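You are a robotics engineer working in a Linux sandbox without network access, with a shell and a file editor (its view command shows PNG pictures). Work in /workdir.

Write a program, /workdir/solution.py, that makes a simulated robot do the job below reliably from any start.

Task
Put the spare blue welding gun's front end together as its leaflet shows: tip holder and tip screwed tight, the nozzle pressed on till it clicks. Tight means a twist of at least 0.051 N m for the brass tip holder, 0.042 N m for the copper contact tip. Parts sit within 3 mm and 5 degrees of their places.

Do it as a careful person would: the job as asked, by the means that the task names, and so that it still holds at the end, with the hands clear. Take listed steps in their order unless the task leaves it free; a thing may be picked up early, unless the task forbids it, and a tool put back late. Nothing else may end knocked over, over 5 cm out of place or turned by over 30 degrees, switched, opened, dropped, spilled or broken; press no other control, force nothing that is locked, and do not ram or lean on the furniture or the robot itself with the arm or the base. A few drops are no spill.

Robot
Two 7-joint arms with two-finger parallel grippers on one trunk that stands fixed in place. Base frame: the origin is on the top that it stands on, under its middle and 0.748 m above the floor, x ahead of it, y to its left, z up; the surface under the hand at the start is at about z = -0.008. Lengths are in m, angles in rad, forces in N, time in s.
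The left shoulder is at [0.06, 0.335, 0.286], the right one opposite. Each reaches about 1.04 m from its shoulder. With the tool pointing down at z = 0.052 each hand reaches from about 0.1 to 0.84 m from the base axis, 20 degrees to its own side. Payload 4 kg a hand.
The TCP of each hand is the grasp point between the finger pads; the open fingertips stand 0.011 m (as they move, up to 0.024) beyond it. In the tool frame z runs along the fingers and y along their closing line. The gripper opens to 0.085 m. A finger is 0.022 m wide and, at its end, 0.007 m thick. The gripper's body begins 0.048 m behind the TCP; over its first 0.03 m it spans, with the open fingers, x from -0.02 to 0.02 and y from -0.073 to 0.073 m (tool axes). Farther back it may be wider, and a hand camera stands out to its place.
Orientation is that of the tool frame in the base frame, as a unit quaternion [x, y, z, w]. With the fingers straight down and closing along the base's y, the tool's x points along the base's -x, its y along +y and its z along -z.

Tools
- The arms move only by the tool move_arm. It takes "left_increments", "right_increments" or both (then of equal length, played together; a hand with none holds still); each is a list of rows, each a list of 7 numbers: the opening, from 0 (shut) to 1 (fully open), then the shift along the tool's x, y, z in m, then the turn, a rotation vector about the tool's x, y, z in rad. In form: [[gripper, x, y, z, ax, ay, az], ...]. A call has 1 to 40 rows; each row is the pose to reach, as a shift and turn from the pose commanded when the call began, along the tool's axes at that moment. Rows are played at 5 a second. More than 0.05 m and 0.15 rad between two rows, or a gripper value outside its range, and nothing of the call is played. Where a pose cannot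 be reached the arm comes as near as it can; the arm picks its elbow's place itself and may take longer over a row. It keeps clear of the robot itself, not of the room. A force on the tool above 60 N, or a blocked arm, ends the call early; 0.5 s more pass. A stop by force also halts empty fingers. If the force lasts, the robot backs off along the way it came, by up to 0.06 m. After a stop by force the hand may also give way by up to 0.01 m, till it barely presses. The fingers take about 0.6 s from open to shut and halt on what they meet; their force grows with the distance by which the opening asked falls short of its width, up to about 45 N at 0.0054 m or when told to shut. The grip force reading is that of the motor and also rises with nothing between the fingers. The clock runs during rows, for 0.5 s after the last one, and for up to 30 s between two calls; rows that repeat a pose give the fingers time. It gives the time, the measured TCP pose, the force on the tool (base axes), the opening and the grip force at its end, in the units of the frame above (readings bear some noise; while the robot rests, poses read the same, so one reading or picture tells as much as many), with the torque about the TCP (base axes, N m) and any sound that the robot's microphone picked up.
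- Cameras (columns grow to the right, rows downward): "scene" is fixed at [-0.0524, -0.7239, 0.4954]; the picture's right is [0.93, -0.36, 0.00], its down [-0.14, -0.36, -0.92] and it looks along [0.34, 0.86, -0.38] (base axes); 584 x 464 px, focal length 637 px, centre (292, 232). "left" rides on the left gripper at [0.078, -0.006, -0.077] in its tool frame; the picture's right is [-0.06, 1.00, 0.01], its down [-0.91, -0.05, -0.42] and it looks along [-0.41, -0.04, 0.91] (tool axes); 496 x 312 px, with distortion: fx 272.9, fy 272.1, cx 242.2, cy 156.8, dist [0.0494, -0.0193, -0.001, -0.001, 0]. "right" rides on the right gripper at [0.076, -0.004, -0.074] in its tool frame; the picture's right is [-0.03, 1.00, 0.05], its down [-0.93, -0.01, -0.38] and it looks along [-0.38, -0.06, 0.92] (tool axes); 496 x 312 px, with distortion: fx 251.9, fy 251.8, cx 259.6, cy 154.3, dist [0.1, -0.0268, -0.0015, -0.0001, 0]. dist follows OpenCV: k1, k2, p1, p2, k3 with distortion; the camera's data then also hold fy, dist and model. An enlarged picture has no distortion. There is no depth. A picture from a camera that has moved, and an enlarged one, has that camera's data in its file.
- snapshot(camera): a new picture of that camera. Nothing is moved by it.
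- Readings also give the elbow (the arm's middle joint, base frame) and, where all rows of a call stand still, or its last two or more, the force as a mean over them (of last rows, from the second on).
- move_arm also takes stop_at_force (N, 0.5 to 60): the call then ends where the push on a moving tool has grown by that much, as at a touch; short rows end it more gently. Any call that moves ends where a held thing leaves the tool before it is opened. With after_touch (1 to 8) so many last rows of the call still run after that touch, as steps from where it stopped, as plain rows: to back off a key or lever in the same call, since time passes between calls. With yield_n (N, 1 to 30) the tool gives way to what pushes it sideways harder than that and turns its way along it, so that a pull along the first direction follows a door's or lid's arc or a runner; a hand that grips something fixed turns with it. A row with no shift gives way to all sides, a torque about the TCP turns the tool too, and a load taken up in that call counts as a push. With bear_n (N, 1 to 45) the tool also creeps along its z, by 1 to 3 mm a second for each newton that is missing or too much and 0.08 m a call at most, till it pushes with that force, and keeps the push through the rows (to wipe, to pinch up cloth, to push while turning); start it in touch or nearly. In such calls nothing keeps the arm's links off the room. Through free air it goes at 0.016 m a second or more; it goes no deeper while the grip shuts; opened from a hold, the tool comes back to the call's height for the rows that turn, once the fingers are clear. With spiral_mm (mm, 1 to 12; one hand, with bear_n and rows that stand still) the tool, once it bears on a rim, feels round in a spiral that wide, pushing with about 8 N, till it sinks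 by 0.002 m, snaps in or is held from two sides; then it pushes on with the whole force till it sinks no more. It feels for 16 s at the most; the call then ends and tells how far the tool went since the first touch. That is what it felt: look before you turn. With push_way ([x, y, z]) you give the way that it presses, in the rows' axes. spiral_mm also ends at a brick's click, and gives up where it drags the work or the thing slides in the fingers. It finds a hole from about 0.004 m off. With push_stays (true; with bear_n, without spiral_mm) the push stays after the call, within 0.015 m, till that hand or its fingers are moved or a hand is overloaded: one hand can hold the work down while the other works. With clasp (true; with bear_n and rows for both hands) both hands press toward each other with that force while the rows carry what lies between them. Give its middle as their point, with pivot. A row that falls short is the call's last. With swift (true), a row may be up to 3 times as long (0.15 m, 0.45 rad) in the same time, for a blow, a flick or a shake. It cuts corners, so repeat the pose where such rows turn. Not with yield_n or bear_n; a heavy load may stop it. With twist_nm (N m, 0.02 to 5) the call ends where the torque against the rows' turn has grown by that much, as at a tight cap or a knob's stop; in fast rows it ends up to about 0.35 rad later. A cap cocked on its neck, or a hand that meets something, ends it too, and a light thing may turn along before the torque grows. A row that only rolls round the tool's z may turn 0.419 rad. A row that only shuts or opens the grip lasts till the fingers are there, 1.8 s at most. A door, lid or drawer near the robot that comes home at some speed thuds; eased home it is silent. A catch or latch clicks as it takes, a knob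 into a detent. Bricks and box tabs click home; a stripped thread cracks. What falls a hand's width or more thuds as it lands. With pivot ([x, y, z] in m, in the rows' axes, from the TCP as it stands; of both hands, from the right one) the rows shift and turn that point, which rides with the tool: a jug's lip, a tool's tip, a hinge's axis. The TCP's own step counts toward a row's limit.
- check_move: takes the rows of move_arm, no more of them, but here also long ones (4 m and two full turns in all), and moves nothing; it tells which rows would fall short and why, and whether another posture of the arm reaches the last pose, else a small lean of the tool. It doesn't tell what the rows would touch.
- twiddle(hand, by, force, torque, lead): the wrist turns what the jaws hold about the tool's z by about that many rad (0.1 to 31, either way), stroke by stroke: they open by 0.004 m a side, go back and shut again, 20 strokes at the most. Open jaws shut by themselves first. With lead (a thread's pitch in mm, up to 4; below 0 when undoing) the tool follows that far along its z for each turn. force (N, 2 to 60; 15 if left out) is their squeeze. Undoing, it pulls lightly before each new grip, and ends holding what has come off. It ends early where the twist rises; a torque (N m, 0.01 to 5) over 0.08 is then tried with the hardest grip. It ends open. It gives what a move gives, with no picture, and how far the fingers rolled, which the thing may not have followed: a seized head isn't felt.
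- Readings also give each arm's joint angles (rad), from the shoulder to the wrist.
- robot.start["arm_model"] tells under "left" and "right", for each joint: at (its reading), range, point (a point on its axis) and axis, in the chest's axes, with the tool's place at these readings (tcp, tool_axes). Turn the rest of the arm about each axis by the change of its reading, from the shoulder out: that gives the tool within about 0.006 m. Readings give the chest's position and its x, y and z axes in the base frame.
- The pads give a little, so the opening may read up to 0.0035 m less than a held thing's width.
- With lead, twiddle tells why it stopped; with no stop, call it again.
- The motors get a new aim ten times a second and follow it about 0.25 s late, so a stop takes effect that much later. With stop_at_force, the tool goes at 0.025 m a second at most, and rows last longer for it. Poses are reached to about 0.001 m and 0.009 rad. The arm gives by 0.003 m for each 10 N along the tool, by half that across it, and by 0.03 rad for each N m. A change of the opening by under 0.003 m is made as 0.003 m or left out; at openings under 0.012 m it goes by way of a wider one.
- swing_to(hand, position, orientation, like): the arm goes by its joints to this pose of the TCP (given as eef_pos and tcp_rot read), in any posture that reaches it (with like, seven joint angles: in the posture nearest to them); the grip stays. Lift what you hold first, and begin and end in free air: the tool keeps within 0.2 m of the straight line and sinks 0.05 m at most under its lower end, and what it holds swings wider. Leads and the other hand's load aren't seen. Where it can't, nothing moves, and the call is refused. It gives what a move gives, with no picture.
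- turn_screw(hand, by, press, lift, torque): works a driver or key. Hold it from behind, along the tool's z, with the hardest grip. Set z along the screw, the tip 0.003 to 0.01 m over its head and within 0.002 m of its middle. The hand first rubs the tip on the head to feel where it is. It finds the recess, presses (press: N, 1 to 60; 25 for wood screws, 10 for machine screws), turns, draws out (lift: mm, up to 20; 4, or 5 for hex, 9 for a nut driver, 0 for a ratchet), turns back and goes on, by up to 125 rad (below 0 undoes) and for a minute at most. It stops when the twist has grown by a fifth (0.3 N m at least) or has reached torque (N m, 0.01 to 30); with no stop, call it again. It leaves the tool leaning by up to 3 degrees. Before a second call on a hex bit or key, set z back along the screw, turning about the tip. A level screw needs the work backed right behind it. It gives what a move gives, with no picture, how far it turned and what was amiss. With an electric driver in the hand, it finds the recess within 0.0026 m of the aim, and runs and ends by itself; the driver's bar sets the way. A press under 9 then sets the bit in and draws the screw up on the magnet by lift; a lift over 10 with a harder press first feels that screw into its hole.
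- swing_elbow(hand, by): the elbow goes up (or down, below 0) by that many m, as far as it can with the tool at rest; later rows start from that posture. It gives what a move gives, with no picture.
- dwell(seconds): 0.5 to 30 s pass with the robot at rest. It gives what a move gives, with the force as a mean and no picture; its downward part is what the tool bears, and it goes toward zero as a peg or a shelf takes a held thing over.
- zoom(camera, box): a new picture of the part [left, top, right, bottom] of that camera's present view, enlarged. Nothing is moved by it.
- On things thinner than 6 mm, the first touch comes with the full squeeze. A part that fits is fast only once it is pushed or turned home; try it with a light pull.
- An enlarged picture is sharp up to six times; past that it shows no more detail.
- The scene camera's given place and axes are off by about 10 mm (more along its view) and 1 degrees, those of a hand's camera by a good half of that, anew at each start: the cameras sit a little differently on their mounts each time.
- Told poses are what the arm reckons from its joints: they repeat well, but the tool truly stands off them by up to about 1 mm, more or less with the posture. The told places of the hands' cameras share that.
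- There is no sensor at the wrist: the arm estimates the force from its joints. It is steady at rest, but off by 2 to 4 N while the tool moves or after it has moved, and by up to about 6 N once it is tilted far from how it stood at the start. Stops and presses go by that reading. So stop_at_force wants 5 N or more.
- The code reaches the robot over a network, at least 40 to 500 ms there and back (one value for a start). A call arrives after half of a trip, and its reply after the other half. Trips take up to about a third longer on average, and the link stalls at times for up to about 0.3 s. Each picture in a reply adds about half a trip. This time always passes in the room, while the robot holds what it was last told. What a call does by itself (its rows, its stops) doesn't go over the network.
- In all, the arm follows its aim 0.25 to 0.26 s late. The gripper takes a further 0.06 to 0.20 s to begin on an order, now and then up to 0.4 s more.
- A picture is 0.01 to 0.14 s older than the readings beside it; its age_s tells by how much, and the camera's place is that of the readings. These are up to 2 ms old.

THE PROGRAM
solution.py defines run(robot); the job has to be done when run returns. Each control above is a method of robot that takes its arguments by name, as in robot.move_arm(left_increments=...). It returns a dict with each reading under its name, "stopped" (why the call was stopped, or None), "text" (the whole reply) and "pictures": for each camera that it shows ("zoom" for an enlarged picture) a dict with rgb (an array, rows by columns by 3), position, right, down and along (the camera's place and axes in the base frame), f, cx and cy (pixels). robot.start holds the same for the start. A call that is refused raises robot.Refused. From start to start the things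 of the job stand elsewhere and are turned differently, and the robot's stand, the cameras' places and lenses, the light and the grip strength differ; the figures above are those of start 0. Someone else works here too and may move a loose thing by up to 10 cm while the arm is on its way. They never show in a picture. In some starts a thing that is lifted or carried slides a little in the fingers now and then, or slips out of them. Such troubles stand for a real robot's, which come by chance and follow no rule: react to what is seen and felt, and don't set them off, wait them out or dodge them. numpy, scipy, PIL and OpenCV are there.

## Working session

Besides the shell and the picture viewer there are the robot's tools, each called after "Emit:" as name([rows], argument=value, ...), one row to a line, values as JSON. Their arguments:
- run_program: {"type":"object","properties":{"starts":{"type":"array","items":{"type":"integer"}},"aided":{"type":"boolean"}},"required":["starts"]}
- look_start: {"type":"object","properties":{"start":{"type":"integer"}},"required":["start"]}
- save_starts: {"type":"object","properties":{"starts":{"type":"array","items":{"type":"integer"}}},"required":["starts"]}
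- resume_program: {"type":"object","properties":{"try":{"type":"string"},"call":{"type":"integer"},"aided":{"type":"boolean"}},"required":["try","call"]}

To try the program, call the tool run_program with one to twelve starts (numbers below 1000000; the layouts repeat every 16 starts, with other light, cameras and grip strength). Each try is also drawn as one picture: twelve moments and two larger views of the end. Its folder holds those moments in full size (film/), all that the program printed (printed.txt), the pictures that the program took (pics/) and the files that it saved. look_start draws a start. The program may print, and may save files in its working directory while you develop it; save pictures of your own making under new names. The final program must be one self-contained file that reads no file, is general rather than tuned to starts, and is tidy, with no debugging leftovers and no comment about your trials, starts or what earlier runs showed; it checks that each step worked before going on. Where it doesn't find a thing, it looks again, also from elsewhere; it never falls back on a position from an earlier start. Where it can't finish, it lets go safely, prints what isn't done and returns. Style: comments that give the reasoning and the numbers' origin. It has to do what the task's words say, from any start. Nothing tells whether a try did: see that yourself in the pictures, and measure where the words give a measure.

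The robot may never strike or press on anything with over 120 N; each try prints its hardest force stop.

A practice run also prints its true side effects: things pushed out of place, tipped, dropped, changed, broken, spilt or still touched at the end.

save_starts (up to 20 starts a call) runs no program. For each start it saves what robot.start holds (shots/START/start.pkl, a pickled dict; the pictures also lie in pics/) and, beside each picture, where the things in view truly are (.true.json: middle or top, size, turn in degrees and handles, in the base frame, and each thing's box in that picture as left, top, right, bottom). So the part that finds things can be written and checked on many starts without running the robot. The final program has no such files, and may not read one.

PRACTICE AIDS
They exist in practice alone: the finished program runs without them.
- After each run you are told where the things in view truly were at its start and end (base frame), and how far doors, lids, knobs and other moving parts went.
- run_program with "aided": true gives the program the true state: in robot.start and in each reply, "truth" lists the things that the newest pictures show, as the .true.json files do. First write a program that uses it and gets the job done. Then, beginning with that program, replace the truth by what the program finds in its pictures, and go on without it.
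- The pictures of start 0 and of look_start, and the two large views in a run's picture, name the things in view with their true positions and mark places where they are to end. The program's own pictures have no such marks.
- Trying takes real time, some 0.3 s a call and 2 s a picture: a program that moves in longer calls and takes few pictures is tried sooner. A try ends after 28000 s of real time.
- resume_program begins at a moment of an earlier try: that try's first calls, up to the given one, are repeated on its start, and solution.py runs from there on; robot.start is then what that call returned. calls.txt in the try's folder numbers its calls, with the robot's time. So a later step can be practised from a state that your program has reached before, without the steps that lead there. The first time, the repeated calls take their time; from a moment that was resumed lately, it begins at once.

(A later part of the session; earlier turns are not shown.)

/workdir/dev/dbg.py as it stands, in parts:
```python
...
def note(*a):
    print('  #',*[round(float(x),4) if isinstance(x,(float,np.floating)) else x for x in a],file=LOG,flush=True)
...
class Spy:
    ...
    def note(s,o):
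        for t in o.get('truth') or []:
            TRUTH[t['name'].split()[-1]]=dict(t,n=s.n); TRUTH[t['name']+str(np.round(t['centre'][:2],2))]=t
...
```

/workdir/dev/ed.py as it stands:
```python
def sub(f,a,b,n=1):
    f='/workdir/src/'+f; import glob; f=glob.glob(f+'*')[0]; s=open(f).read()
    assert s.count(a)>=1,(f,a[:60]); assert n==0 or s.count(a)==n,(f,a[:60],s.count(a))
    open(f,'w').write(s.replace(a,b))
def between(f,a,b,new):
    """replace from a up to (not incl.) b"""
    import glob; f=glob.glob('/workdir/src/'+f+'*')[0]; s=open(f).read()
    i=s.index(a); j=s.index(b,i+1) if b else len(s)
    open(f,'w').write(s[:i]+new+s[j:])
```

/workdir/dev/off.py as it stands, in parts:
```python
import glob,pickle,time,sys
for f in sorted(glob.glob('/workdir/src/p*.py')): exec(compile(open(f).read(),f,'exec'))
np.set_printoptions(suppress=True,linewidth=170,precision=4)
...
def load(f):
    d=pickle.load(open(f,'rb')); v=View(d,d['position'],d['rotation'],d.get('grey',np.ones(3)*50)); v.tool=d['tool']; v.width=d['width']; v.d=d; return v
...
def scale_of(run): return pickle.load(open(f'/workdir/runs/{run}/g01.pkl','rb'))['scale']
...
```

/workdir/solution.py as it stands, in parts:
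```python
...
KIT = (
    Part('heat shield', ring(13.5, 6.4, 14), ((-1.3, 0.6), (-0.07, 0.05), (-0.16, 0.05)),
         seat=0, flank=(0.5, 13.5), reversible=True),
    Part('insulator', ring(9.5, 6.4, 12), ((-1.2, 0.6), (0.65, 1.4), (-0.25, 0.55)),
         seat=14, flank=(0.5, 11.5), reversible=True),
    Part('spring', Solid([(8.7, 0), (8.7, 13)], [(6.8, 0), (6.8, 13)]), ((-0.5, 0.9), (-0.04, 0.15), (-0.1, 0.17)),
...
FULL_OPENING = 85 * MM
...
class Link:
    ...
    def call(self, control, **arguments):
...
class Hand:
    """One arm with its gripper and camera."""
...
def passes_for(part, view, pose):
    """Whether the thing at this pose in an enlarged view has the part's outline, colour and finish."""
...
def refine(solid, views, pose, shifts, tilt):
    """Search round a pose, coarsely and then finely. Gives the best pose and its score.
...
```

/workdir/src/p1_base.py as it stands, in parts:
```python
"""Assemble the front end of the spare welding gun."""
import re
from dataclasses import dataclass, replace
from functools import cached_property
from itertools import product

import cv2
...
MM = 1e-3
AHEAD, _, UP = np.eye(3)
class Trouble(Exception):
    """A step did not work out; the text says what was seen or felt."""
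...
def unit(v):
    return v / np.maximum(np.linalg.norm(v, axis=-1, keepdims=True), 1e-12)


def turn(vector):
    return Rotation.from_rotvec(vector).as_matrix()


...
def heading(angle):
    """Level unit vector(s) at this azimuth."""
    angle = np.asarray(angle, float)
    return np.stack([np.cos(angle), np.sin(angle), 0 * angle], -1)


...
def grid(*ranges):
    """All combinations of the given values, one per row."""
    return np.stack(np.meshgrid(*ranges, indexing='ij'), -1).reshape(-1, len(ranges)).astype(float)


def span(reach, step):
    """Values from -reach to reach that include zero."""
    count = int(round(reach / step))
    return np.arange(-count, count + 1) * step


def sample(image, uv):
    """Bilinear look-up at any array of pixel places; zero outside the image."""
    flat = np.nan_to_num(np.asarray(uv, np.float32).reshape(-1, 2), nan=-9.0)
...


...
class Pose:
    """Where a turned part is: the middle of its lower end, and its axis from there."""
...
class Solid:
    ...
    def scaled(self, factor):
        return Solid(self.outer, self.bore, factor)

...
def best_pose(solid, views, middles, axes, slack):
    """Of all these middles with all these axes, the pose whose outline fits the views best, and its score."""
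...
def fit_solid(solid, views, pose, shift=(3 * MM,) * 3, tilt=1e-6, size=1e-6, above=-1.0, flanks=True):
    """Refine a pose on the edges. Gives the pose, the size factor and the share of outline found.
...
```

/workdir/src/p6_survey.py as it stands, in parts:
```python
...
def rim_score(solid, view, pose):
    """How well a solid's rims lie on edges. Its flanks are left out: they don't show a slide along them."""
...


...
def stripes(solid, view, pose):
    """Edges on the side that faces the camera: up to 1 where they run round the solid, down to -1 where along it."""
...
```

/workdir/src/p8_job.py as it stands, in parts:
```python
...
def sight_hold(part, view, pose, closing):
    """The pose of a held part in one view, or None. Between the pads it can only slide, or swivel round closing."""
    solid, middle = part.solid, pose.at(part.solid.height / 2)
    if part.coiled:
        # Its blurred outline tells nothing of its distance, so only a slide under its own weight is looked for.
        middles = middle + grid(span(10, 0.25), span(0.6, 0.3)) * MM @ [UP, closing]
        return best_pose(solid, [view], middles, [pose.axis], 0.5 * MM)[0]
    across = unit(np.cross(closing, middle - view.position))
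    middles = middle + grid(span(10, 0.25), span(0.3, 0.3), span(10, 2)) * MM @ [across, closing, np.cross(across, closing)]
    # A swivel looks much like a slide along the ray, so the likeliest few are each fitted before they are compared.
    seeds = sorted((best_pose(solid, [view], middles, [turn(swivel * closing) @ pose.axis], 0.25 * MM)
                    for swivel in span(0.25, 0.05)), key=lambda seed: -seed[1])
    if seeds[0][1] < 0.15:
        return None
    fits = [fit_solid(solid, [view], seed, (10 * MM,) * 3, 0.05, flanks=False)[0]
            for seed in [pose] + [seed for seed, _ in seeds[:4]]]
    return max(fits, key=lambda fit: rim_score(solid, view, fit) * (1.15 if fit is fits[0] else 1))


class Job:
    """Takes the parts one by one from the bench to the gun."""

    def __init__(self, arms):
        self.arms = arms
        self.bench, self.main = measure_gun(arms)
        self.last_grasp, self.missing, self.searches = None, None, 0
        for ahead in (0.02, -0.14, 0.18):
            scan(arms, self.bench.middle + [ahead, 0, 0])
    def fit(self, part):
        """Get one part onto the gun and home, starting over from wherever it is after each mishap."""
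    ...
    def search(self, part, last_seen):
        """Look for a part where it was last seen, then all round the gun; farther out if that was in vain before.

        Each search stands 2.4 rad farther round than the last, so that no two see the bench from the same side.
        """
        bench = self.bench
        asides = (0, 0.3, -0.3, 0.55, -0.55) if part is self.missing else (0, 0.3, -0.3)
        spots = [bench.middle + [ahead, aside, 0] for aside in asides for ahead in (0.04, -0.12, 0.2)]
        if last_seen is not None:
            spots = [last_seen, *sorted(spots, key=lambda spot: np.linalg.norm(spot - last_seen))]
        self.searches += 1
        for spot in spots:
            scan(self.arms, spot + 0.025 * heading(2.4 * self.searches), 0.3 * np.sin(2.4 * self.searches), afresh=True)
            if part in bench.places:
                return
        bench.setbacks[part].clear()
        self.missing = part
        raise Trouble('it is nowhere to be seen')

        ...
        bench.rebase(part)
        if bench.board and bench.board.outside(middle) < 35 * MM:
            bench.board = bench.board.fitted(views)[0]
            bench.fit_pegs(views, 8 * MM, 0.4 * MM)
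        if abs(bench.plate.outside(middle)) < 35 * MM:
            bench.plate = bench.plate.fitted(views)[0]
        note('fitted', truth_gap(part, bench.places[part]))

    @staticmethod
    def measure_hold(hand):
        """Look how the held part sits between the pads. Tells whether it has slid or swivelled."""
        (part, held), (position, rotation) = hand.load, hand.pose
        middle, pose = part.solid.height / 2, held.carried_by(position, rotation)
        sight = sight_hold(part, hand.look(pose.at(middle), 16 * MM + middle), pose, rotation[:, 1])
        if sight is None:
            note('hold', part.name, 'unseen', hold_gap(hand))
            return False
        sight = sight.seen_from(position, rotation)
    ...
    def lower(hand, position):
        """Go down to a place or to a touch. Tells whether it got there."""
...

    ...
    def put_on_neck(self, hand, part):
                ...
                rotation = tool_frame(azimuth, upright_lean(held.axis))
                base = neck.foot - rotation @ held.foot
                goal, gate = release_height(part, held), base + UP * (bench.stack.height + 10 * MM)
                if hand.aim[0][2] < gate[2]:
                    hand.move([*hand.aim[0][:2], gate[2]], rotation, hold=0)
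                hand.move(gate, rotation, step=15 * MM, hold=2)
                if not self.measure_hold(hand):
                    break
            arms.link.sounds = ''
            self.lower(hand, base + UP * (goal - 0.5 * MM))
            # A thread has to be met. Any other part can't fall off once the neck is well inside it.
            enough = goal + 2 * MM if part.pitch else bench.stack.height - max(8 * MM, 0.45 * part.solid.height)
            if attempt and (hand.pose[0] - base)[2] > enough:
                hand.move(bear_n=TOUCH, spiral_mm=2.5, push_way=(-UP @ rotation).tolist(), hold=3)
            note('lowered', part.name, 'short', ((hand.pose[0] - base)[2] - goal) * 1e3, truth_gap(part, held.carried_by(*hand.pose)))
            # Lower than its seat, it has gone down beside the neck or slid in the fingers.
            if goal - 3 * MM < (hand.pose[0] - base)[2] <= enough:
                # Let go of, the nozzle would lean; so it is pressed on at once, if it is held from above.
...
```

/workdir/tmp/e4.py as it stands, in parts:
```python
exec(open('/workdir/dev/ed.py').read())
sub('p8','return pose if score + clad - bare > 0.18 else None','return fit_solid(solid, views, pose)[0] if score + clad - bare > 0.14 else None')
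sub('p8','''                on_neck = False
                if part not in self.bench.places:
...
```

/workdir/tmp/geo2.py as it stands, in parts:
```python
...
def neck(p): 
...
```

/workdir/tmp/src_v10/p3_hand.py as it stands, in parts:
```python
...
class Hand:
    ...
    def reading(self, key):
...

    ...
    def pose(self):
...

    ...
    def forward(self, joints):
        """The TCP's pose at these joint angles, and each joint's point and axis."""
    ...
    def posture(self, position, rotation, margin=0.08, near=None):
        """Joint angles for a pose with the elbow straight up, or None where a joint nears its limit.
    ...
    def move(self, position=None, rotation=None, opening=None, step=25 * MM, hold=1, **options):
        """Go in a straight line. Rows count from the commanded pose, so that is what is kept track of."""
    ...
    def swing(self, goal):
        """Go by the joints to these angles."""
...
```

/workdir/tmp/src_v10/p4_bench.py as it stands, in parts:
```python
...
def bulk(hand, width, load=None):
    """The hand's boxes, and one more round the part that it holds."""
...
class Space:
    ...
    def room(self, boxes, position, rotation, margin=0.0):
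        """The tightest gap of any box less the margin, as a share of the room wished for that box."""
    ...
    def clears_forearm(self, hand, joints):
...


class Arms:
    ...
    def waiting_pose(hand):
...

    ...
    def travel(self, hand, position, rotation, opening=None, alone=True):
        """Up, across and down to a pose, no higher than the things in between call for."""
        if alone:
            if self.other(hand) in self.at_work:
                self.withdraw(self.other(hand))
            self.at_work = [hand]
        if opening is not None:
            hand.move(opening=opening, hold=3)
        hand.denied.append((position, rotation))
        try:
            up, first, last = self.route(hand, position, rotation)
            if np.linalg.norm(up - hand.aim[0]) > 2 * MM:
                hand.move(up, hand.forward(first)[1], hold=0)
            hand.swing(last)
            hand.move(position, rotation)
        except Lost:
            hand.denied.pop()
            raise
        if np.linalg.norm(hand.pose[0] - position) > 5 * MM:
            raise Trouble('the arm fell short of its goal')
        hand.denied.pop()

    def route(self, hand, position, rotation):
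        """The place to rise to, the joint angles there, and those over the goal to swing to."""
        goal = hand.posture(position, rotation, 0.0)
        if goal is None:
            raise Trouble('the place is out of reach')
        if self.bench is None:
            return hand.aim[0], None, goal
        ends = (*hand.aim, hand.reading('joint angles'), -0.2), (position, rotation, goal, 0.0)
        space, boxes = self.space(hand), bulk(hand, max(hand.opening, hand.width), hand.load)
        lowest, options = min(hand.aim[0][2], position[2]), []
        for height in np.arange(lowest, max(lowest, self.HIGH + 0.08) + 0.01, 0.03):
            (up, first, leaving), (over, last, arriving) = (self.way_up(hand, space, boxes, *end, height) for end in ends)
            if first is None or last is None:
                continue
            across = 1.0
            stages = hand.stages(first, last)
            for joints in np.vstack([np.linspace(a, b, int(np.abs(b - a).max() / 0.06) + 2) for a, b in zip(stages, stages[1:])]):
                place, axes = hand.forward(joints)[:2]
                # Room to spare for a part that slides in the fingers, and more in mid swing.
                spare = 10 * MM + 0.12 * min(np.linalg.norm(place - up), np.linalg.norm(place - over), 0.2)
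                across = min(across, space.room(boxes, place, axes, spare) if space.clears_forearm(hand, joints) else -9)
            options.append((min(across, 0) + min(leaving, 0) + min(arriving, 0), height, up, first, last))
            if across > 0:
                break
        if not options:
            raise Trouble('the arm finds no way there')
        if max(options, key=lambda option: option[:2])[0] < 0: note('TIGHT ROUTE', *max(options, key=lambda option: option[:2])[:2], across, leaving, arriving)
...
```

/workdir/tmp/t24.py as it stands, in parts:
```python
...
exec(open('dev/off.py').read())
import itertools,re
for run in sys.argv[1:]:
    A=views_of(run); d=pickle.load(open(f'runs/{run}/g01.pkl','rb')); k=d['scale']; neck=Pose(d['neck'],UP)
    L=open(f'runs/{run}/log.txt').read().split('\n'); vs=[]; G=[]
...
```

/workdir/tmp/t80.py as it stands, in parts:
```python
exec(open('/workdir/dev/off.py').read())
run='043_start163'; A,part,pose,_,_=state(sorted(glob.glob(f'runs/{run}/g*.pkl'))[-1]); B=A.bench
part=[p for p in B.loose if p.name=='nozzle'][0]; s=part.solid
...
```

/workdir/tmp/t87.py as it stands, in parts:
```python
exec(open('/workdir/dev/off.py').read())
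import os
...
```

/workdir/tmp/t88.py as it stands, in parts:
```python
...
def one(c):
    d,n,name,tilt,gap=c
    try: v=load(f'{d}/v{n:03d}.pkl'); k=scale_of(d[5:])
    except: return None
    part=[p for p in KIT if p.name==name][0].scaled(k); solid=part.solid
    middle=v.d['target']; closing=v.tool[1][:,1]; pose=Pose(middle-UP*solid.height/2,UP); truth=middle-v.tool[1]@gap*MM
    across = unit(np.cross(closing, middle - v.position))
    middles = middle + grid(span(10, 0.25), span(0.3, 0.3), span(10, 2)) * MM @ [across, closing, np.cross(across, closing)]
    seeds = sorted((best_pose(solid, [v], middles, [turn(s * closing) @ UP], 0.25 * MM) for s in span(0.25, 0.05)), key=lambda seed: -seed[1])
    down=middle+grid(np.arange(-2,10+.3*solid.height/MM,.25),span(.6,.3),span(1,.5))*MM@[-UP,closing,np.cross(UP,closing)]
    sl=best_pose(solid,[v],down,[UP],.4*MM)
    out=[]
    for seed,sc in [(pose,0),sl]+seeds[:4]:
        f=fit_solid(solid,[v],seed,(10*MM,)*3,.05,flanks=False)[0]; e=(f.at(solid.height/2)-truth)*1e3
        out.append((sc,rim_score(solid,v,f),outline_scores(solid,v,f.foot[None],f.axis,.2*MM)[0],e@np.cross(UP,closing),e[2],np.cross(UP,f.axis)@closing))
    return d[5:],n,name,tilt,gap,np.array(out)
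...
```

```bash
cd /workdir && cat > tmp/e5.py <<'E'
exec(open('/workdir/dev/ed.py').read())
between('p4','''        hand.denied.append((position, rotation))
        try:''','''    @staticmethod
    def way_up''','''        hand.denied.append((position, rotation))
        try:
            for _, up, first, last, end in self.legs(hand, position, rotation):
                if np.linalg.norm(up - hand.aim[0]) > 2 * MM:
                    hand.move(up, hand.forward(first)[1], hold=0)
                hand.swing(last)
                hand.move(*end)
        except Lost:
            hand.denied.pop()
            raise
        if np.linalg.norm(hand.pose[0] - position) > 5 * MM:
            raise Trouble('the arm fell short of its goal')
        hand.denied.pop()

    def legs(self, hand, position, rotation):
        """The route to a pose; where that is tight, two routes by way of the waiting pose may be better."""
        here = (*hand.aim, hand.reading('joint angles'))
        aside, there = ((*pose, hand.posture(*pose, 0.0)) for pose in (self.waiting_pose(hand), (position, rotation)))
        if there[2] is None:
            raise Trouble('the place is out of reach')
        if self.bench is None:
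            return [(0, here[0], here[2], there[2], there[:2])]
        direct = self.route(hand, here, there)
        if direct[0] < -1.5:
            roundabout = [self.route(hand, here, aside), self.route(hand, aside, there)]
            note('ROUNDABOUT', direct[0], roundabout[0][0], roundabout[1][0])
            if roundabout[0][0] + roundabout[1][0] > direct[0] + 1:
                return roundabout
        if direct[0] == -np.inf:
            raise Trouble('the arm finds no way there')
        if direct[0] < 0: note('TIGHT ROUTE', direct[0], direct[1][2])
        return [direct]

    def route(self, hand, start, goal):
        """The lowest free way between two poses, each given with its joint angles; else the least tight one.

        Gives its lack of room (0 or less), the place to rise to, the joint angles there and over the goal, and the goal.
        """
        space, boxes = self.space(hand), bulk(hand, max(hand.opening, hand.width), hand.load)
        lowest, best = min(start[0][2], goal[0][2]), (-np.inf,)
        for height in np.arange(lowest, max(lowest, self.HIGH + 0.08) + 0.01, 0.03):
            up, first, leaving = self.way_up(hand, space, boxes, *start, -0.2, height)
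            over, last, arriving = self.way_up(hand, space, boxes, *goal, 0.0, height)
            if first is None or last is None:
                continue
            across, stages = 1.0, hand.stages(first, last)
            for joints in np.vstack([np.linspace(a, b, int(np.abs(b - a).max() / 0.06) + 2) for a, b in zip(stages, stages[1:])]):
                place, axes = hand.forward(joints)[:2]
                # Room to spare for a part that slides in the fingers, and more in mid swing.
                spare = 10 * MM + 0.12 * min(np.linalg.norm(place - up), np.linalg.norm(place - over), 0.2)
                across = min(across, space.room(boxes, place, axes, spare) if space.clears_forearm(hand, joints) else -9)
            lack = min(across, 0) + min(leaving, 0) + min(arriving, 0)
            if lack >= best[0]:
                best = lack, up, first, last, goal[:2]
            if across > 0:
                break
        return best

''')
between('p8','''    across = unit(np.cross(closing, middle - view.position))''','''class Job''','''    across = unit(np.cross(closing, middle - view.position))
    middles = middle + grid(span(10, 0.25), span(0.3, 0.3), span(10, 2)) * MM @ [across, closing, np.cross(across, closing)]
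    # A swivel looks much like a slide along the ray, so the likeliest few are each fitted before they are compared.
    seeds = sorted((best_pose(solid, [view], middles, [turn(swivel * closing) @ pose.axis], 0.25 * MM)
                    for swivel in span(0.25, 0.05)), key=lambda seed: -seed[1])
    if max(seeds[0][1], score) < 0.15:
        return None
    # Most often it has not moved, or only sunk; anything else has to fit clearly better.
    fits = [(bonus, fit_solid(solid, [view], seed, (10 * MM,) * 3, 0.05, flanks=False)[0])
            for seed, bonus in [(pose, 0.07), (sunk, 0.05)] + [(seed, 0) for seed, _ in seeds[:4]]]
    return max(fits, key=lambda fit: fit[0] + rim_score(solid, view, fit[1]))[1]


''')
between('p8','''    if part.coiled:
        # Its blurred''','''    across = unit(np.cross(closing''','''    drops = np.arange(-6, 10 + 0.35 * solid.height / MM, 0.25)
    middles = middle + grid(drops, span(0.6, 0.3)) * MM @ [-UP, closing]
    sunk, score = best_pose(solid, [view], middles, [pose.axis], 0.5 * MM)
    if part.coiled:
        # Its blurred outline tells nothing of its distance, so only a slide under its own weight is looked for.
        return sunk
''')
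between('p8','''            arms.link.sounds = \'\'
''','''            note('lowered\'''','''            arms.link.sounds = ''
            self.lower(hand, base + UP * (goal - 0.5 * MM))
            # A thread has to be met. Any other part can't fall off once the neck is well inside it.
            enough = goal + 2 * MM if part.pitch else bench.stack.height - max(8 * MM, 0.45 * part.solid.height)
''')
sub('p8','for attempt in range(3):','for _ in range(3):')
sub('p8','''                base = neck.foot - rotation @ held.foot
''','''                base = neck.foot + nudge - rotation @ held.foot
''')
sub('p8','''        arms, bench = self.arms, self.bench
        for _ in range(3):
            azimuth''','''        arms, bench, nudge = self.arms, self.bench, 0
        for _ in range(3):
            azimuth''')
sub('p8','''            hand.move(gate, rotation, step=6 * MM)
''','''            hand.move(gate, rotation, step=6 * MM)
            # The cameras would make the same error again, so the next try is aimed a little to one side.
            nudge = 0.7 * MM * heading(next(self.bearings))
''')
sub('p8','''        self.last_grasp, self.missing, self.searches = None, None, 0
''','''        self.last_grasp, self.missing = None, None
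        self.bearings = count(2.4, 2.4)    # in steps of the golden angle, no two are alike
''')
sub('p8','''        Each search stands 2.4 rad farther round than the last, so that no two see the bench from the same side.
''','''        No two searches see the bench from quite the same side.
''')
sub('p8','''        self.searches += 1
''','''        bearing = next(self.bearings)
''')
sub('p8','heading(2.4 * self.searches), 0.3 * np.sin(2.4 * self.searches)','heading(bearing), 0.3 * np.sin(bearing)')
sub('p8','count(2.4, 2.4)','itertools.count(2.4, 2.4)')
sub('p1','import re\n','import itertools\nimport re\n')
sub('p1','from itertools import product\n','')
import glob,re
for f in glob.glob('/workdir/src/p*.py'):
    s=open(f).read(); open(f,'w').write(re.sub(r'(?<![.\w])product\(','itertools.product(',s))
E
python3 tmp/e5.py; grep -n "re\.\w*(" src/*.py | grep -v "picture\.\|centre\.\|sure\.\|score\." | head; cat src/p5_gun.py
```

```text
# ---------------------------------------------------------------- finding the gun

def blue_patches(view):
    """Middle and direction of each blue patch that is about as large as the gun's handle (110 x 35 mm)."""
    blue = view.tints[..., 2] + view.tints[..., 1] / 2 < -0.35
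    # The clamp's strap cuts the handle in two, so pieces up to 30 mm apart count as one.
    gap = int(30 * MM * view.f / view.position[2]) | 1
    labels, count = ndimage.label(cv2.dilate(blue.astype(np.uint8), np.ones((gap, gap), np.uint8)))
    for label in range(1, count + 1):
        points = view.on_level(np.argwhere(blue & (labels == label))[:, ::-1], 0.05)
        if len(points) > 60:
            spreads, directions = np.linalg.eigh(np.cov(points.T))
            if 12 * MM < np.sqrt(spreads[2]) < 60 * MM and 5 * MM < np.sqrt(spreads[1]) < 25 * MM:
                yield points.mean(0), directions[:, 2]


def look_down(arms, spot, reach, azimuth=0.0, spread=60 * MM, high=Arms.HIGH):
    """Four views of a spot from high up: first the one from over it, where the hand stays, and three from round it."""
    shifts = np.vstack([spread * heading(0.4 + np.arange(3) * 2 * np.pi / 3), np.zeros(3)])
    hands = sorted(arms.hands, key=lambda hand: abs(hand.shoulder[1] - spot[1]) - 0.4 * (hand in arms.at_work))
    limit = arms.bench.limit if arms.bench else 0.6
    for pitch, hand in itertools.product((0, 0.25, -0.25, 0.45, -0.45, -0.65), hands):
        rotation = turn([0, pitch, 0]) @ tool_frame(azimuth)
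        middle = hand.stand_off(spot, rotation, high + 0.08 - spot[2], row=-0.25) * [1, 1, 0] + UP * high
        wrist = middle - WRIST * rotation[:, 2]
        # With the wrist right over the shoulder, a small step would whip the whole arm round.
        aside = np.linalg.norm((wrist - hand.shoulder)[:2]) > spread + 0.12
        aside &= all(np.linalg.norm((end - arms.other(hand).shoulder)[:2]) > spread + 0.15 for end in (middle, wrist))
        front = middle[0] + spread + max(0.11, 0.08 - WRIST * rotation[0, 2])
        if aside and front < limit and all(hand.posture(middle + shift, rotation, 0.2) is not None for shift in shifts):
            arms.travel(hand, middle + shifts[0], rotation)
            views = []
            for shift in shifts:
                hand.move(middle + shift, opening=FULL_OPENING, step=40 * MM, hold=2)
                views.insert(0, hand.look(spot, reach, fingers=False))
            return views
    return []


def neck_beside(arms, handle, direction):
    """Look for the brass neck off either end of a blue patch.

    Gives its rough pose, the kit's rough size, the handle's place and the views, or None.
    """
    views = look_down(arms, handle + UP * 0.05, 0.12, (azimuth_of(direction) % np.pi) - np.pi / 2, 80 * MM)
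    if not views:
        return None
    handle, direction = min(blue_patches(views[0]), key=lambda patch: np.linalg.norm(patch[0] - handle),
                            default=(handle, direction))
    places = grid(np.r_[-150:-55:2.5, 57.5:151:2.5], span(35, 2.5), [95, 105, 115, 125]) * MM
    feet = handle * [1, 1, 0] + places @ turn(UP * azimuth_of(direction)).T
    scores = np.mean([outline_scores(NECK, view, feet, UP, 1.2 * MM) for view in views], 0)
    found = []
    for index in peaks(feet, scores, 10 * MM, 6):
        for size in (0.93, 1.0, 1.07):
            near = feet[index] + UP * NECK.height / 2 + grid(span(3, 0.75), span(3, 0.75), span(10, 2)) * MM
            found.append((*best_pose(NECK.scaled(size), views, near, [UP], 0.5 * MM), size))
    pose, score, size = max(found, key=lambda entry: entry[1])
    note('neck rough', pose.foot, score, size)
    return (pose, size, handle, views) if score > 0.25 else None


def find_gun(arms):
    """Calibrate both cameras, then try the blue things in view. The leaflet with its prints stands farthest."""
    uncalibrated = list(arms.hands)
    for ahead, aside, azimuth in ((0.36, 0.25, 0.0), (0.30, 0.42, 0.4), (0.48, 0.2, -0.3)):
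        patches = []
        for hand in arms.hands:
            side = np.sign(hand.shoulder[1])
            arms.travel(hand, np.array([ahead, side * aside, 0.38]), tool_frame(side * azimuth, 0.08), alone=False)
            if hand in uncalibrated and hand.calibrate():
                uncalibrated.remove(hand)
            patches += blue_patches(hand.look(hand.pose[0] * [1, 1, 0], 1.0))
        arms.at_work = list(arms.hands)
        if uncalibrated:
            continue
        tried = []
        for handle, direction in sorted(patches, key=lambda patch: np.hypot(patch[0][0], 0.4 * patch[0][1])):
            if all(np.linalg.norm(handle - other) > 0.04 for other in tried):
                tried.append(handle)
                found = neck_beside(arms, handle, direction)
                if found:
                    return found
    raise Trouble('the cameras did not find the finger pads' if uncalibrated else 'the blue gun was not found')


def measure_gun(arms):
    """Find the gun and measure its neck from close by. Gives the bench and the hand best placed to work there."""
    neck, size, handle, overview = find_gun(arms)
    arms.bench = rough = Bench(neck, size, handle)
    # Wide looks for tall things, as far round the gun as the hand and the forearm may get.
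    side = np.sign(arms.at_work[0].shoulder[1])
    for ahead, aside in ((0.15, 0.26), (-0.06, 0.26), (-0.06, -0.26), (0.15, -0.26)):
        spot = neck.foot + [ahead, side * aside, -TALL / 2]
        rough.take_in(look_down(arms, spot, 1.0, high=arms.HIGH + 0.1), entered=arms.HIGH)
    rough.take_in(overview)
    # The arms are at their most nimble about 0.47 m from the shoulder, half way through their reach.
    hand = min(arms.hands, key=lambda hand: max(abs(np.linalg.norm((place - hand.shoulder)[:2]) - 0.47)
                                                for place in (neck.foot, rough.middle)))
    near = neck.at(NECK.height / 2) + grid(span(4, 0.8), span(4, 0.8), span(12, 1)) * MM
    for swivel in (0, 0.5, -0.5):
        rotation = tool_frame(azimuth_of(rough.neck.foot - hand.shoulder) + swivel)
        arms.travel(hand, rough.neck.at(0.1) + 15 * MM * rotation[:, 0], rotation, opening=FULL_OPENING)
        views = arms.views_round(hand, rough.neck.at(20 * MM), 30 * MM)
        neck, _, size = max(((*best_pose(NECK.scaled(size), views, near, [UP], 0.4 * MM), size)
                             for size in 1 + span(0.12, 0.02)), key=lambda entry: entry[1])
        neck, factor, support = fit_solid(NECK.scaled(size), views, neck, size=0.03)
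        note('neck', neck.foot, size * factor, support, len(views))
        # With fewer views, a smaller neck nearer by would look the same.
        if support > 0.35 and len(views) == 3:
            arms.bench = Bench(neck, size * factor, handle)
            arms.bench.clutter, arms.bench.seen = rough.clutter, rough.seen
            return arms.bench, hand
    raise Trouble("the gun's neck could not be measured")
```

```bash
cd /workdir && rm -rf runs/02[789]_* runs/019_* 2>/dev/null; ls runs | cut -c1-3 | uniq -c | tr '\n' ' '; cat > tmp/drop.py <<'E'

# dev only: let go of some parts once while they are carried
import random
DROP=set(); _cl=Hand.check_load; RNG=[None]
def _cl2(self):
    if RNG[0] is None:
        RNG[0]=random.Random(int(self.link.robot.start['pictures']['scene']['rgb'].sum()))
        DROP.update(['nozzle']+RNG[0].sample([p.name for p in KIT[:6]],2))
    who=[]; fr=sys._getframe(1)
    while fr: who.append(fr.f_code.co_name); fr=fr.f_back
    if self.load and self.load[0].name in DROP and self.width>self.opening+1.2*MM and ('views_round' in who or RNG[0].random()<0.35) and not (self.load[0].clicks and self.pose[0][2]<.14):
        DROP.discard(self.load[0].name); note('DROPPED',self.load[0].name,self.pose[0])
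        g=self.opening/FULL_OPENING
        self.link.call('move_arm',**{f'{self.name}_increments':[[g+.2,0,0,0,0,0,0]]*6})
        self.link.call('move_arm',**{f'{self.name}_increments':[[g,0,0,0,0,0,0]]*6})
    _cl(self)
Hand.check_load=_cl2
E
sed -i '/^import re$/d' src/p1_base.py; sed -i 's/^import glob,pickle,time,sys/import glob,pickle,time,sys,re/' dev/off.py; dev/mk.sh tmp/drop.py; python3 -m pyflakes solution.py | head; python3 - <<'E'
exec(open('/workdir/dev/off.py').read())
part=KIT[6].scaled(scale_of('043_start163')); s=part.solid
for n in (182,251,258):
    v=load(f'/workdir/runs/043_start163/v{n}.pkl'); ax=np.array([-0.5291,0.8486,0]); c=np.array([.286,-.254,.0185])
    p,sc=refine(s,[v],Pose(c-ax*s.height/2,ax),grid(span(2,1),span(2,1),[0])*MM,1); print(sc,stripes(s,v,p),passes_for(part,v,p))
E
```

```text
      1 002       1 003       1 004       1 006       1 007       1 008       1 009       8 010       1 011       1 012       1 013       1 014       1 015       1 016       1 017       1 018       8 020       1 021       2 022       1 023       8 024       6 025      10 026       1 030       1 031       8 032       4 033       4 034       6 035       1 036       1 037       1 038       1 039       1 040      12 041      12 042       8 043 0.4022441506385803 -0.4857983305131084 True
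0.5703877210617065 -0.4328063600643556 True
0.6683958768844604 -0.44483219180719774 True
python3.13: No module named pyflakes
```

Emit:
run_program(starts=[176,177,179,180,183,184,187,189], aided=true)

```text
start 176: the program ran to its end; ended at 1223 s after 566 calls; force stops 0; side effects: none; picture: runs/044_start176/film.png
truly, at the start (base frame, m): black heat shield middle [0.387, -0.037, 0.013], turned 73.0 degrees; red insulator middle [0.224, -0.095, -0.002], turned 117.0 degrees; nozzle spring middle [0.193, -0.014, -0.001], turned 146.0 degrees; white gas diffuser middle [0.433, -0.125, 0.002], turned -10.0 degrees; brass tip holder middle [0.303, -0.12, 0.014], turned 37.0 degrees; copper contact tip middle [0.327, -0.152, 0.014], turned -84.0 degrees; gas nozzle middle [0.372, -0.098, 0.046], turned 149.0 degrees; long steel rib middle [0.376, -0.325, 0.024], turned -84.0 degrees; long steel rib middle [0.341, -0.329, 0.024], turned -84.0 degrees; long steel rib middle [0.305, -0.333, 0.024], turned -84.0 degrees; black leg insert middle [0.472, -0.185, 0.002], turned -117.0 degrees; black leg insert middle [0.511, -0.266, 0.002], turned -54.0 degrees; long steel rib middle [0.269, -0.337, 0.024], turned -84.0 degrees; welding gun leaflet middle [0.586, 0.111, 0.135], turned -83.0 degrees; black leg insert middle [0.461, -0.343, 0.002], turned -83.0 degrees; long rib comb middle [0.323, -0.331, 0.005], turned -84.0 degrees
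truly, at the end (base frame, m): black heat shield middle [0.279, 0.034, 0.112], turned -24.0 degrees; white gas diffuser middle [0.278, 0.034, 0.159], turned 79.0 degrees; brass tip holder middle [0.279, 0.034, 0.159], turned -137.0 degrees; copper contact tip middle [0.279, 0.034, 0.181], turned -2.0 degrees; gas nozzle middle [0.279, 0.033, 0.159], turned 145.0 degrees; rusty dumbbell disc middle [0.219, 0.597, 0.008], turned -129.0 degrees; slotted steel plate middle [0.349, -0.621, -0.005], turned -82.0 degrees; dumbbell grip middle [0.269, 0.43, 0.048], turned -44.0 degrees; dumbbell leaflet middle [0.527, 0.611, 0.135], turned -84.0 degrees
heat shield: it slipped out of the fingers
heat shield: in place
insulator: in place
spring: it slipped out of the fingers
spring: in place
tip holder: in place
diffuser: the fingers did not close on it
diffuser: in place
contact tip: in place
nozzle: it slipped out of the fingers
nozzle: in place
cpu 142 pics 165

start 177: the program ran to its end; ended at 1217 s after 563 calls; force stops 0; side effects: none; picture: runs/044_start177/film.png
truly, at the start (base frame, m): black heat shield middle [0.16, 0.026, 0.0], turned 7.0 degrees; red insulator middle [0.383, 0.031, -0.001], turned -95.0 degrees; nozzle spring middle [0.171, 0.065, -0.001], turned -12.0 degrees; white gas diffuser middle [0.233, 0.116, 0.002], turned 160.0 degrees; brass tip holder middle [0.269, 0.009, 0.021], turned -94.0 degrees; copper contact tip middle [0.287, -0.03, 0.015], turned -93.0 degrees; gas nozzle middle [0.341, 0.019, 0.048], turned 82.0 degrees; welding gun leaflet middle [0.557, 0.095, 0.122], turned -88.0 degrees; black leg insert middle [0.397, -0.099, 0.002], turned -104.0 degrees; gun parts board middle [0.29, 0.021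, 0.008], turned -93.0 degrees; long steel rib middle [0.312, -0.212, 0.025], turned -93.0 degrees; black leg insert middle [0.419, -0.189, 0.002], turned -118.0 degrees; long steel rib middle [0.275, -0.21, 0.025], turned -93.0 degrees; long steel rib middle [0.239, -0.208, 0.025], turned -93.0 degrees; long steel rib middle [0.203, -0.206, 0.025], turned -93.0 degrees; long rib comb middle [0.257, -0.209, 0.005], turned -93.0 degrees
truly, at the end (base frame, m): black heat shield middle [0.272, 0.157, 0.117], turned -12.0 degrees; red insulator middle [0.271, 0.156, 0.13], turned -156.0 degrees; copper contact tip middle [0.272, 0.156, 0.188], turned 73.0 degrees; gas nozzle middle [0.272, 0.156, 0.166], turned 105.0 degrees; dumbbell grip middle [0.325, 0.581, 0.046], turned -88.0 degrees; rusty dumbbell disc middle [0.269, 0.728, 0.007], turned -107.0 degrees
heat shield: in place
insulator: it slipped out of the fingers
insulator: in place
spring: in place
tip holder: in place
diffuser: it slipped out of the fingers
diffuser: in place
contact tip: in place
nozzle: it slipped out of the fingers
nozzle: in place
cpu 192 pics 170

start 179: the program ran to its end; ended at 1305 s after 583 calls; force stops 0; side effects: none; picture: runs/044_start179/film.png
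truly, at the start (base frame, m): black heat shield middle [0.366, -0.359, 0.015], turned -103.0 degrees; red insulator middle [0.385, -0.199, -0.001], turned -134.0 degrees; nozzle spring middle [0.191, -0.359, 0.0], turned -120.0 degrees; white gas diffuser middle [0.341, -0.191, 0.002], turned -92.0 degrees; brass tip holder middle [0.317, -0.315, 0.022], turned 140.0 degrees; copper contact tip middle [0.309, -0.352, 0.016], turned -86.0 degrees; gas nozzle middle [0.358, -0.296, 0.05], turned 101.0 degrees; welding gun leaflet middle [0.579, -0.183, 0.133], turned -94.0 degrees; long steel rib middle [0.354, -0.529, 0.025], turned -86.0 degrees; long steel rib middle [0.318, -0.531, 0.025], turned -86.0 degrees; long steel rib middle [0.283, -0.534, 0.025], turned -86.0 degrees; long steel rib middle [0.247, -0.536, 0.025], turned -86.0 degrees; black leg insert middle [0.433, -0.562, 0.003], turned -86.0 degrees; black leg insert middle [0.428, -0.49, 0.003], turned -86.0 degrees; long rib comb middle [0.3, -0.532, 0.005], turned -86.0 degrees; black leg insert middle [0.442, -0.644, 0.003], turned -65.0 degrees
truly, at the end (base frame, m): black heat shield middle [0.272, -0.17, 0.121], turned 25.0 degrees; white gas diffuser middle [0.272, -0.17, 0.171], turned 140.0 degrees; copper contact tip middle [0.272, -0.17, 0.195], turned -101.0 degrees; gas nozzle middle [0.272, -0.17, 0.172], turned 147.0 degrees; long steel rib middle [0.247, -0.536, 0.025], turned -86.0 degrees; long steel rib middle [0.283, -0.534, 0.025], turned -86.0 degrees; long steel rib middle [0.318, -0.531, 0.025], turned -86.0 degrees; long steel rib middle [0.354, -0.529, 0.025], turned -86.0 degrees; long rib comb middle [0.3, -0.532, 0.005], turned -86.0 degrees
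heat shield: in place
insulator: it slipped out of the fingers
insulator: in place
spring: it slipped out of the fingers
spring: in place
tip holder: in place
diffuser: in place
contact tip: in place
nozzle: it slipped out of the fingers
nozzle: in place
cpu 204 pics 164

start 180: the program ran to its end; ended at 1573 s after 740 calls; force stops 0; side effects: none; picture: runs/044_start180/film.png
truly, at the start (base frame, m): red insulator middle [0.141, 0.055, 0.004], turned -94.0 degrees; nozzle spring middle [0.346, 0.014, 0.018], turned -98.0 degrees; brass tip holder middle [0.293, -0.031, 0.019], turned 88.0 degrees; copper contact tip middle [0.327, -0.086, 0.02], turned -65.0 degrees; gas nozzle middle [0.36, -0.043, 0.051], turned 122.0 degrees; welding gun leaflet middle [0.543, -0.005, 0.138], turned -93.0 degrees; black leg insert middle [0.338, -0.168, 0.007], turned -103.0 degrees; black leg insert middle [0.375, -0.277, 0.007], turned -71.0 degrees; black leg insert middle [0.386, -0.346, 0.007], turned -66.0 degrees; dumbbell grip middle [0.314, 0.458, 0.052], turned -99.0 degrees; long steel rib middle [0.247, -0.318, 0.026], turned -89.0 degrees; hand guard middle [0.308, 0.376, 0.003], turned -128.0 degrees; gun parts board middle [0.306, -0.041, 0.013], turned -65.0 degrees; hand guard middle [0.262, 0.31, 0.003], turned -93.0 degrees; black leg insert middle [0.338, -0.427, 0.007], turned -93.0 degrees; dumbbell leaflet middle [0.571, 0.591, 0.138], turned -85.0 degrees
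truly, at the end (base frame, m): black heat shield middle [0.232, 0.058, 0.118], turned -84.0 degrees; red insulator middle [0.232, 0.058, 0.131], turned 167.0 degrees; nozzle spring middle [0.232, 0.058, 0.143], turned 177.0 degrees; white gas diffuser middle [0.232, 0.058, 0.164], turned 112.0 degrees; brass tip holder middle [0.232, 0.058, 0.164], turned 152.0 degrees; copper contact tip middle [0.232, 0.058, 0.187], turned 100.0 degrees; gas nozzle middle [0.068, 0.001, 0.01], turned -152.0 degrees; rusty dumbbell disc middle [0.29, 0.594, 0.012], turned -44.0 degrees; slotted steel plate middle [0.229, -0.611, 0.001], turned -92.0 degrees; dumbbell grip middle [0.314, 0.458, 0.052], turned -99.0 degrees; welding table leaflet middle [0.511, -0.613, 0.138], turned -93.0 degrees
heat shield: in place
insulator: in place
spring: it slipped out of the fingers
spring: in place
tip holder: it slipped out of the fingers
tip holder: in place
diffuser: in place
contact tip: in place
nozzle: it slipped out of the fingers
Stopped: the nozzle could not be fitted. Not done: nozzle.
cpu 348 pics 202

start 183: the program ran to its end; ended at 973 s after 467 calls; force stops 0; side effects: none; picture: runs/044_start183/film.png
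truly, at the start (base frame, m): black heat shield middle [0.233, -0.057, 0.017], turned 34.0 degrees; red insulator middle [0.219, 0.016, 0.001], turned 158.0 degrees; nozzle spring middle [0.339, -0.035, 0.016], turned 120.0 degrees; white gas diffuser middle [0.258, 0.012, 0.005], turned -32.0 degrees; brass tip holder middle [0.267, -0.088, 0.024], turned 111.0 degrees; copper contact tip middle [0.264, -0.14, 0.018], turned -94.0 degrees; gas nozzle middle [0.32, -0.091, 0.052], turned 118.0 degrees; welding gun leaflet middle [0.546, 0.053, 0.135], turned -86.0 degrees; black leg insert middle [0.387, -0.217, 0.005], turned -120.0 degrees; black leg insert middle [0.364, -0.293, 0.005], turned -94.0 degrees; black leg insert middle [0.359, -0.364, 0.005], turned -94.0 degrees; long steel rib middle [0.286, -0.321, 0.027], turned -94.0 degrees; long steel rib middle [0.25, -0.319, 0.027], turned -94.0 degrees; hand guard middle [0.351, 0.312, 0.001], turned -105.0 degrees; black leg insert middle [0.371, -0.463, 0.005], turned -107.0 degrees; long steel rib middle [0.213, -0.317, 0.027], turned -94.0 degrees
truly, at the end (base frame, m): black heat shield middle [0.251, 0.045, 0.122], turned 44.0 degrees; nozzle spring middle [0.251, 0.045, 0.149], turned 32.0 degrees; white gas diffuser middle [0.251, 0.046, 0.172], turned -2.0 degrees; copper contact tip middle [0.251, 0.045, 0.196], turned 42.0 degrees; gas nozzle middle [0.252, 0.045, 0.172], turned 112.0 degrees; slotted steel plate middle [0.225, -0.635, -0.002], turned -96.0 degrees; dumbbell grip middle [0.341, 0.452, 0.051], turned -76.0 degrees; welding table leaflet middle [0.522, -0.62, 0.135], turned -93.0 degrees
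heat shield: in place
insulator: it slipped out of the fingers
insulator: in place
spring: in place
tip holder: in place
diffuser: in place
contact tip: it slipped out of the fingers
contact tip: in place
nozzle: it slipped out of the fingers
nozzle: in place
cpu 131 pics 143

start 184: the program ran to its end; ended at 2006 s after 908 calls; force stops 0; side effects: none; picture: runs/044_start184/film.png
truly, at the start (base frame, m): black heat shield middle [0.481, 0.028, 0.009], turned -87.0 degrees; red insulator middle [0.274, 0.251, 0.003], turned 80.0 degrees; nozzle spring middle [0.244, 0.056, 0.003], turned 69.0 degrees; white gas diffuser middle [0.381, 0.208, 0.007], turned -1.0 degrees; brass tip holder middle [0.377, 0.087, 0.024], turned 146.0 degrees; copper contact tip middle [0.391, 0.047, 0.019], turned -93.0 degrees; gas nozzle middle [0.442, 0.093, 0.05], turned -149.0 degrees; long steel rib middle [0.277, -0.089, 0.027], turned -40.0 degrees; black leg insert middle [0.445, -0.025, 0.006], turned -96.0 degrees; long steel rib middle [0.255, -0.115, 0.027], turned -40.0 degrees; black leg insert middle [0.458, -0.097, 0.006], turned -75.0 degrees; gun parts board middle [0.394, 0.095, 0.011], turned -93.0 degrees; long steel rib middle [0.233, -0.141, 0.027], turned -40.0 degrees; black leg insert middle [0.473, -0.165, 0.006], turned -68.0 degrees; long rib comb middle [0.244, -0.128, 0.009], turned -40.0 degrees; long steel rib middle [0.211, -0.167, 0.027], turned -40.0 degrees
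truly, at the end (base frame, m): black heat shield middle [0.338, 0.251, 0.115], turned -42.0 degrees; red insulator middle [0.338, 0.251, 0.128], turned -108.0 degrees; nozzle spring middle [0.154, 0.04, 0.005], turned 9.0 degrees; white gas diffuser middle [0.381, 0.208, 0.007], turned -1.0 degrees; brass tip holder middle [0.377, 0.087, 0.024], turned 146.0 degrees; copper contact tip middle [0.391, 0.047, 0.019], turned -93.0 degrees; gas nozzle middle [0.442, 0.093, 0.05], turned -149.0 degrees; dumbbell grip middle [0.376, 0.604, 0.052], turned -95.0 degrees; timing sprocket middle [0.249, 0.657, 0.009], turned -153.0 degrees; timing sprocket middle [0.298, 0.583, 0.009], turned -114.0 degrees
heat shield: in place
insulator: it is no longer where it was seen
insulator: it slipped out of the fingers
insulator: in place
spring: it slipped out of the fingers
spring: it slipped out of the fingers
spring: it is nowhere to be seen
spring: there is no room for the fingers round it
spring: something is in the way of the fingers
spring: something is in the way of the fingers
spring: it is no longer where it was seen
spring: there is no room for the fingers round it
spring: there is no room for the fingers round it
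spring: there is no room for the fingers round it
spring: there is no room for the fingers round it
spring: there is no room for the fingers round it
Stopped: the spring could not be fitted. Not done: spring, tip holder, diffuser, contact tip, nozzle.
cpu 676 pics 373

start 187: the program ran to its end; ended at 1461 s after 666 calls; force stops 0; side effects: none; picture: runs/044_start187/film.png
truly, at the start (base frame, m): black heat shield middle [0.233, -0.01, -0.002], turned -10.0 degrees; red insulator middle [0.227, 0.035, -0.003], turned -97.0 degrees; nozzle spring middle [0.377, -0.189, -0.002], turned -6.0 degrees; white gas diffuser middle [0.197, -0.174, 0.001], turned -104.0 degrees; brass tip holder middle [0.333, -0.114, 0.013], turned -127.0 degrees; copper contact tip middle [0.318, -0.134, 0.014], turned -94.0 degrees; gas nozzle middle [0.372, -0.085, 0.047], turned -128.0 degrees; long steel rib middle [0.339, -0.316, 0.022], turned -94.0 degrees; long steel rib middle [0.304, -0.313, 0.022], turned -94.0 degrees; long steel rib middle [0.269, -0.311, 0.022], turned -94.0 degrees; black leg insert middle [0.418, -0.286, 0.0], turned -94.0 degrees; long steel rib middle [0.233, -0.309, 0.022], turned -94.0 degrees; black leg insert middle [0.423, -0.215, 0.0], turned -94.0 degrees; black leg insert middle [0.423, -0.367, 0.0], turned -93.0 degrees; long rib comb middle [0.286, -0.312, 0.003], turned -94.0 degrees; welding gun leaflet middle [0.576, 0.017, 0.116], turned -97.0 degrees
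truly, at the end (base frame, m): black heat shield middle [0.304, 0.052, 0.117], turned -42.0 degrees; red insulator middle [0.304, 0.052, 0.13], turned 119.0 degrees; nozzle spring middle [0.304, 0.052, 0.144], turned 64.0 degrees; white gas diffuser middle [0.305, 0.052, 0.166], turned -138.0 degrees; brass tip holder middle [0.304, 0.052, 0.166], turned -177.0 degrees; copper contact tip middle [0.304, 0.052, 0.189], turned -159.0 degrees; gas nozzle middle [0.305, 0.051, 0.166], turned -81.0 degrees; rusty dumbbell disc middle [0.275, 0.624, 0.006], turned -45.0 degrees; slotted steel plate middle [0.253, -0.601, -0.006], turned -99.0 degrees
heat shield: in place
insulator: it slipped out of the fingers
insulator: in place
spring: in place
tip holder: it slipped out of the fingers
tip holder: it is no longer where it was seen
tip holder: in place
diffuser: in place
contact tip: in place
nozzle: it slipped out of the fingers
nozzle: in place
cpu 232 pics 208

start 189: the program ran to its end; ended at 1078 s after 503 calls; force stops 0; side effects: none; picture: runs/044_start189/film.png
truly, at the start (base frame, m): black heat shield middle [0.132, -0.086, 0.005], turned -115.0 degrees; red insulator middle [0.194, 0.078, 0.004], turned 25.0 degrees; nozzle spring middle [0.374, -0.036, 0.004], turned 130.0 degrees; white gas diffuser middle [0.182, 0.022, 0.008], turned -71.0 degrees; brass tip holder middle [0.277, -0.029, 0.027], turned -4.0 degrees; copper contact tip middle [0.282, -0.066, 0.021], turned -91.0 degrees; gas nozzle middle [0.337, -0.013, 0.056], turned 179.0 degrees; black leg insert middle [0.405, -0.225, 0.006], turned -74.0 degrees; black leg insert middle [0.364, -0.295, 0.006], turned -92.0 degrees; black leg insert middle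 [0.405, -0.13, 0.006], turned -63.0 degrees; long steel rib middle [0.297, -0.254, 0.026], turned -93.0 degrees; black leg insert middle [0.371, -0.368, 0.006], turned -93.0 degrees; long steel rib middle [0.264, -0.252, 0.026], turned -93.0 degrees; long steel rib middle [0.231, -0.25, 0.026], turned -93.0 degrees; long rib comb middle [0.248, -0.251, 0.009], turned -93.0 degrees; welding table leaflet middle [0.536, -0.561, 0.129], turned -97.0 degrees
truly, at the end (base frame, m): black heat shield middle [0.264, 0.111, 0.128], turned -90.0 degrees; nozzle spring middle [0.264, 0.111, 0.156], turned -178.0 degrees; white gas diffuser middle [0.264, 0.111, 0.179], turned -11.0 degrees; brass tip holder middle [0.264, 0.11, 0.179], turned -124.0 degrees; copper contact tip middle [0.264, 0.11, 0.203], turned 122.0 degrees; gas nozzle middle [0.264, 0.111, 0.179], turned -180.0 degrees; rusty dumbbell disc middle [0.282, 0.687, 0.013], turned -96.0 degrees; dumbbell grip middle [0.36, 0.531, 0.047], turned -125.0 degrees; timing sprocket middle [0.184, 0.528, 0.01], turned -114.0 degrees; slotted steel plate middle [0.289, -0.553, 0.0], turned -99.0 degrees
heat shield: in place
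insulator: it slipped out of the fingers
insulator: in place
spring: in place
tip holder: in place
diffuser: in place
contact tip: it slipped out of the fingers
contact tip: in place
nozzle: it slipped out of the fingers
nozzle: in place
cpu 154 pics 151
```

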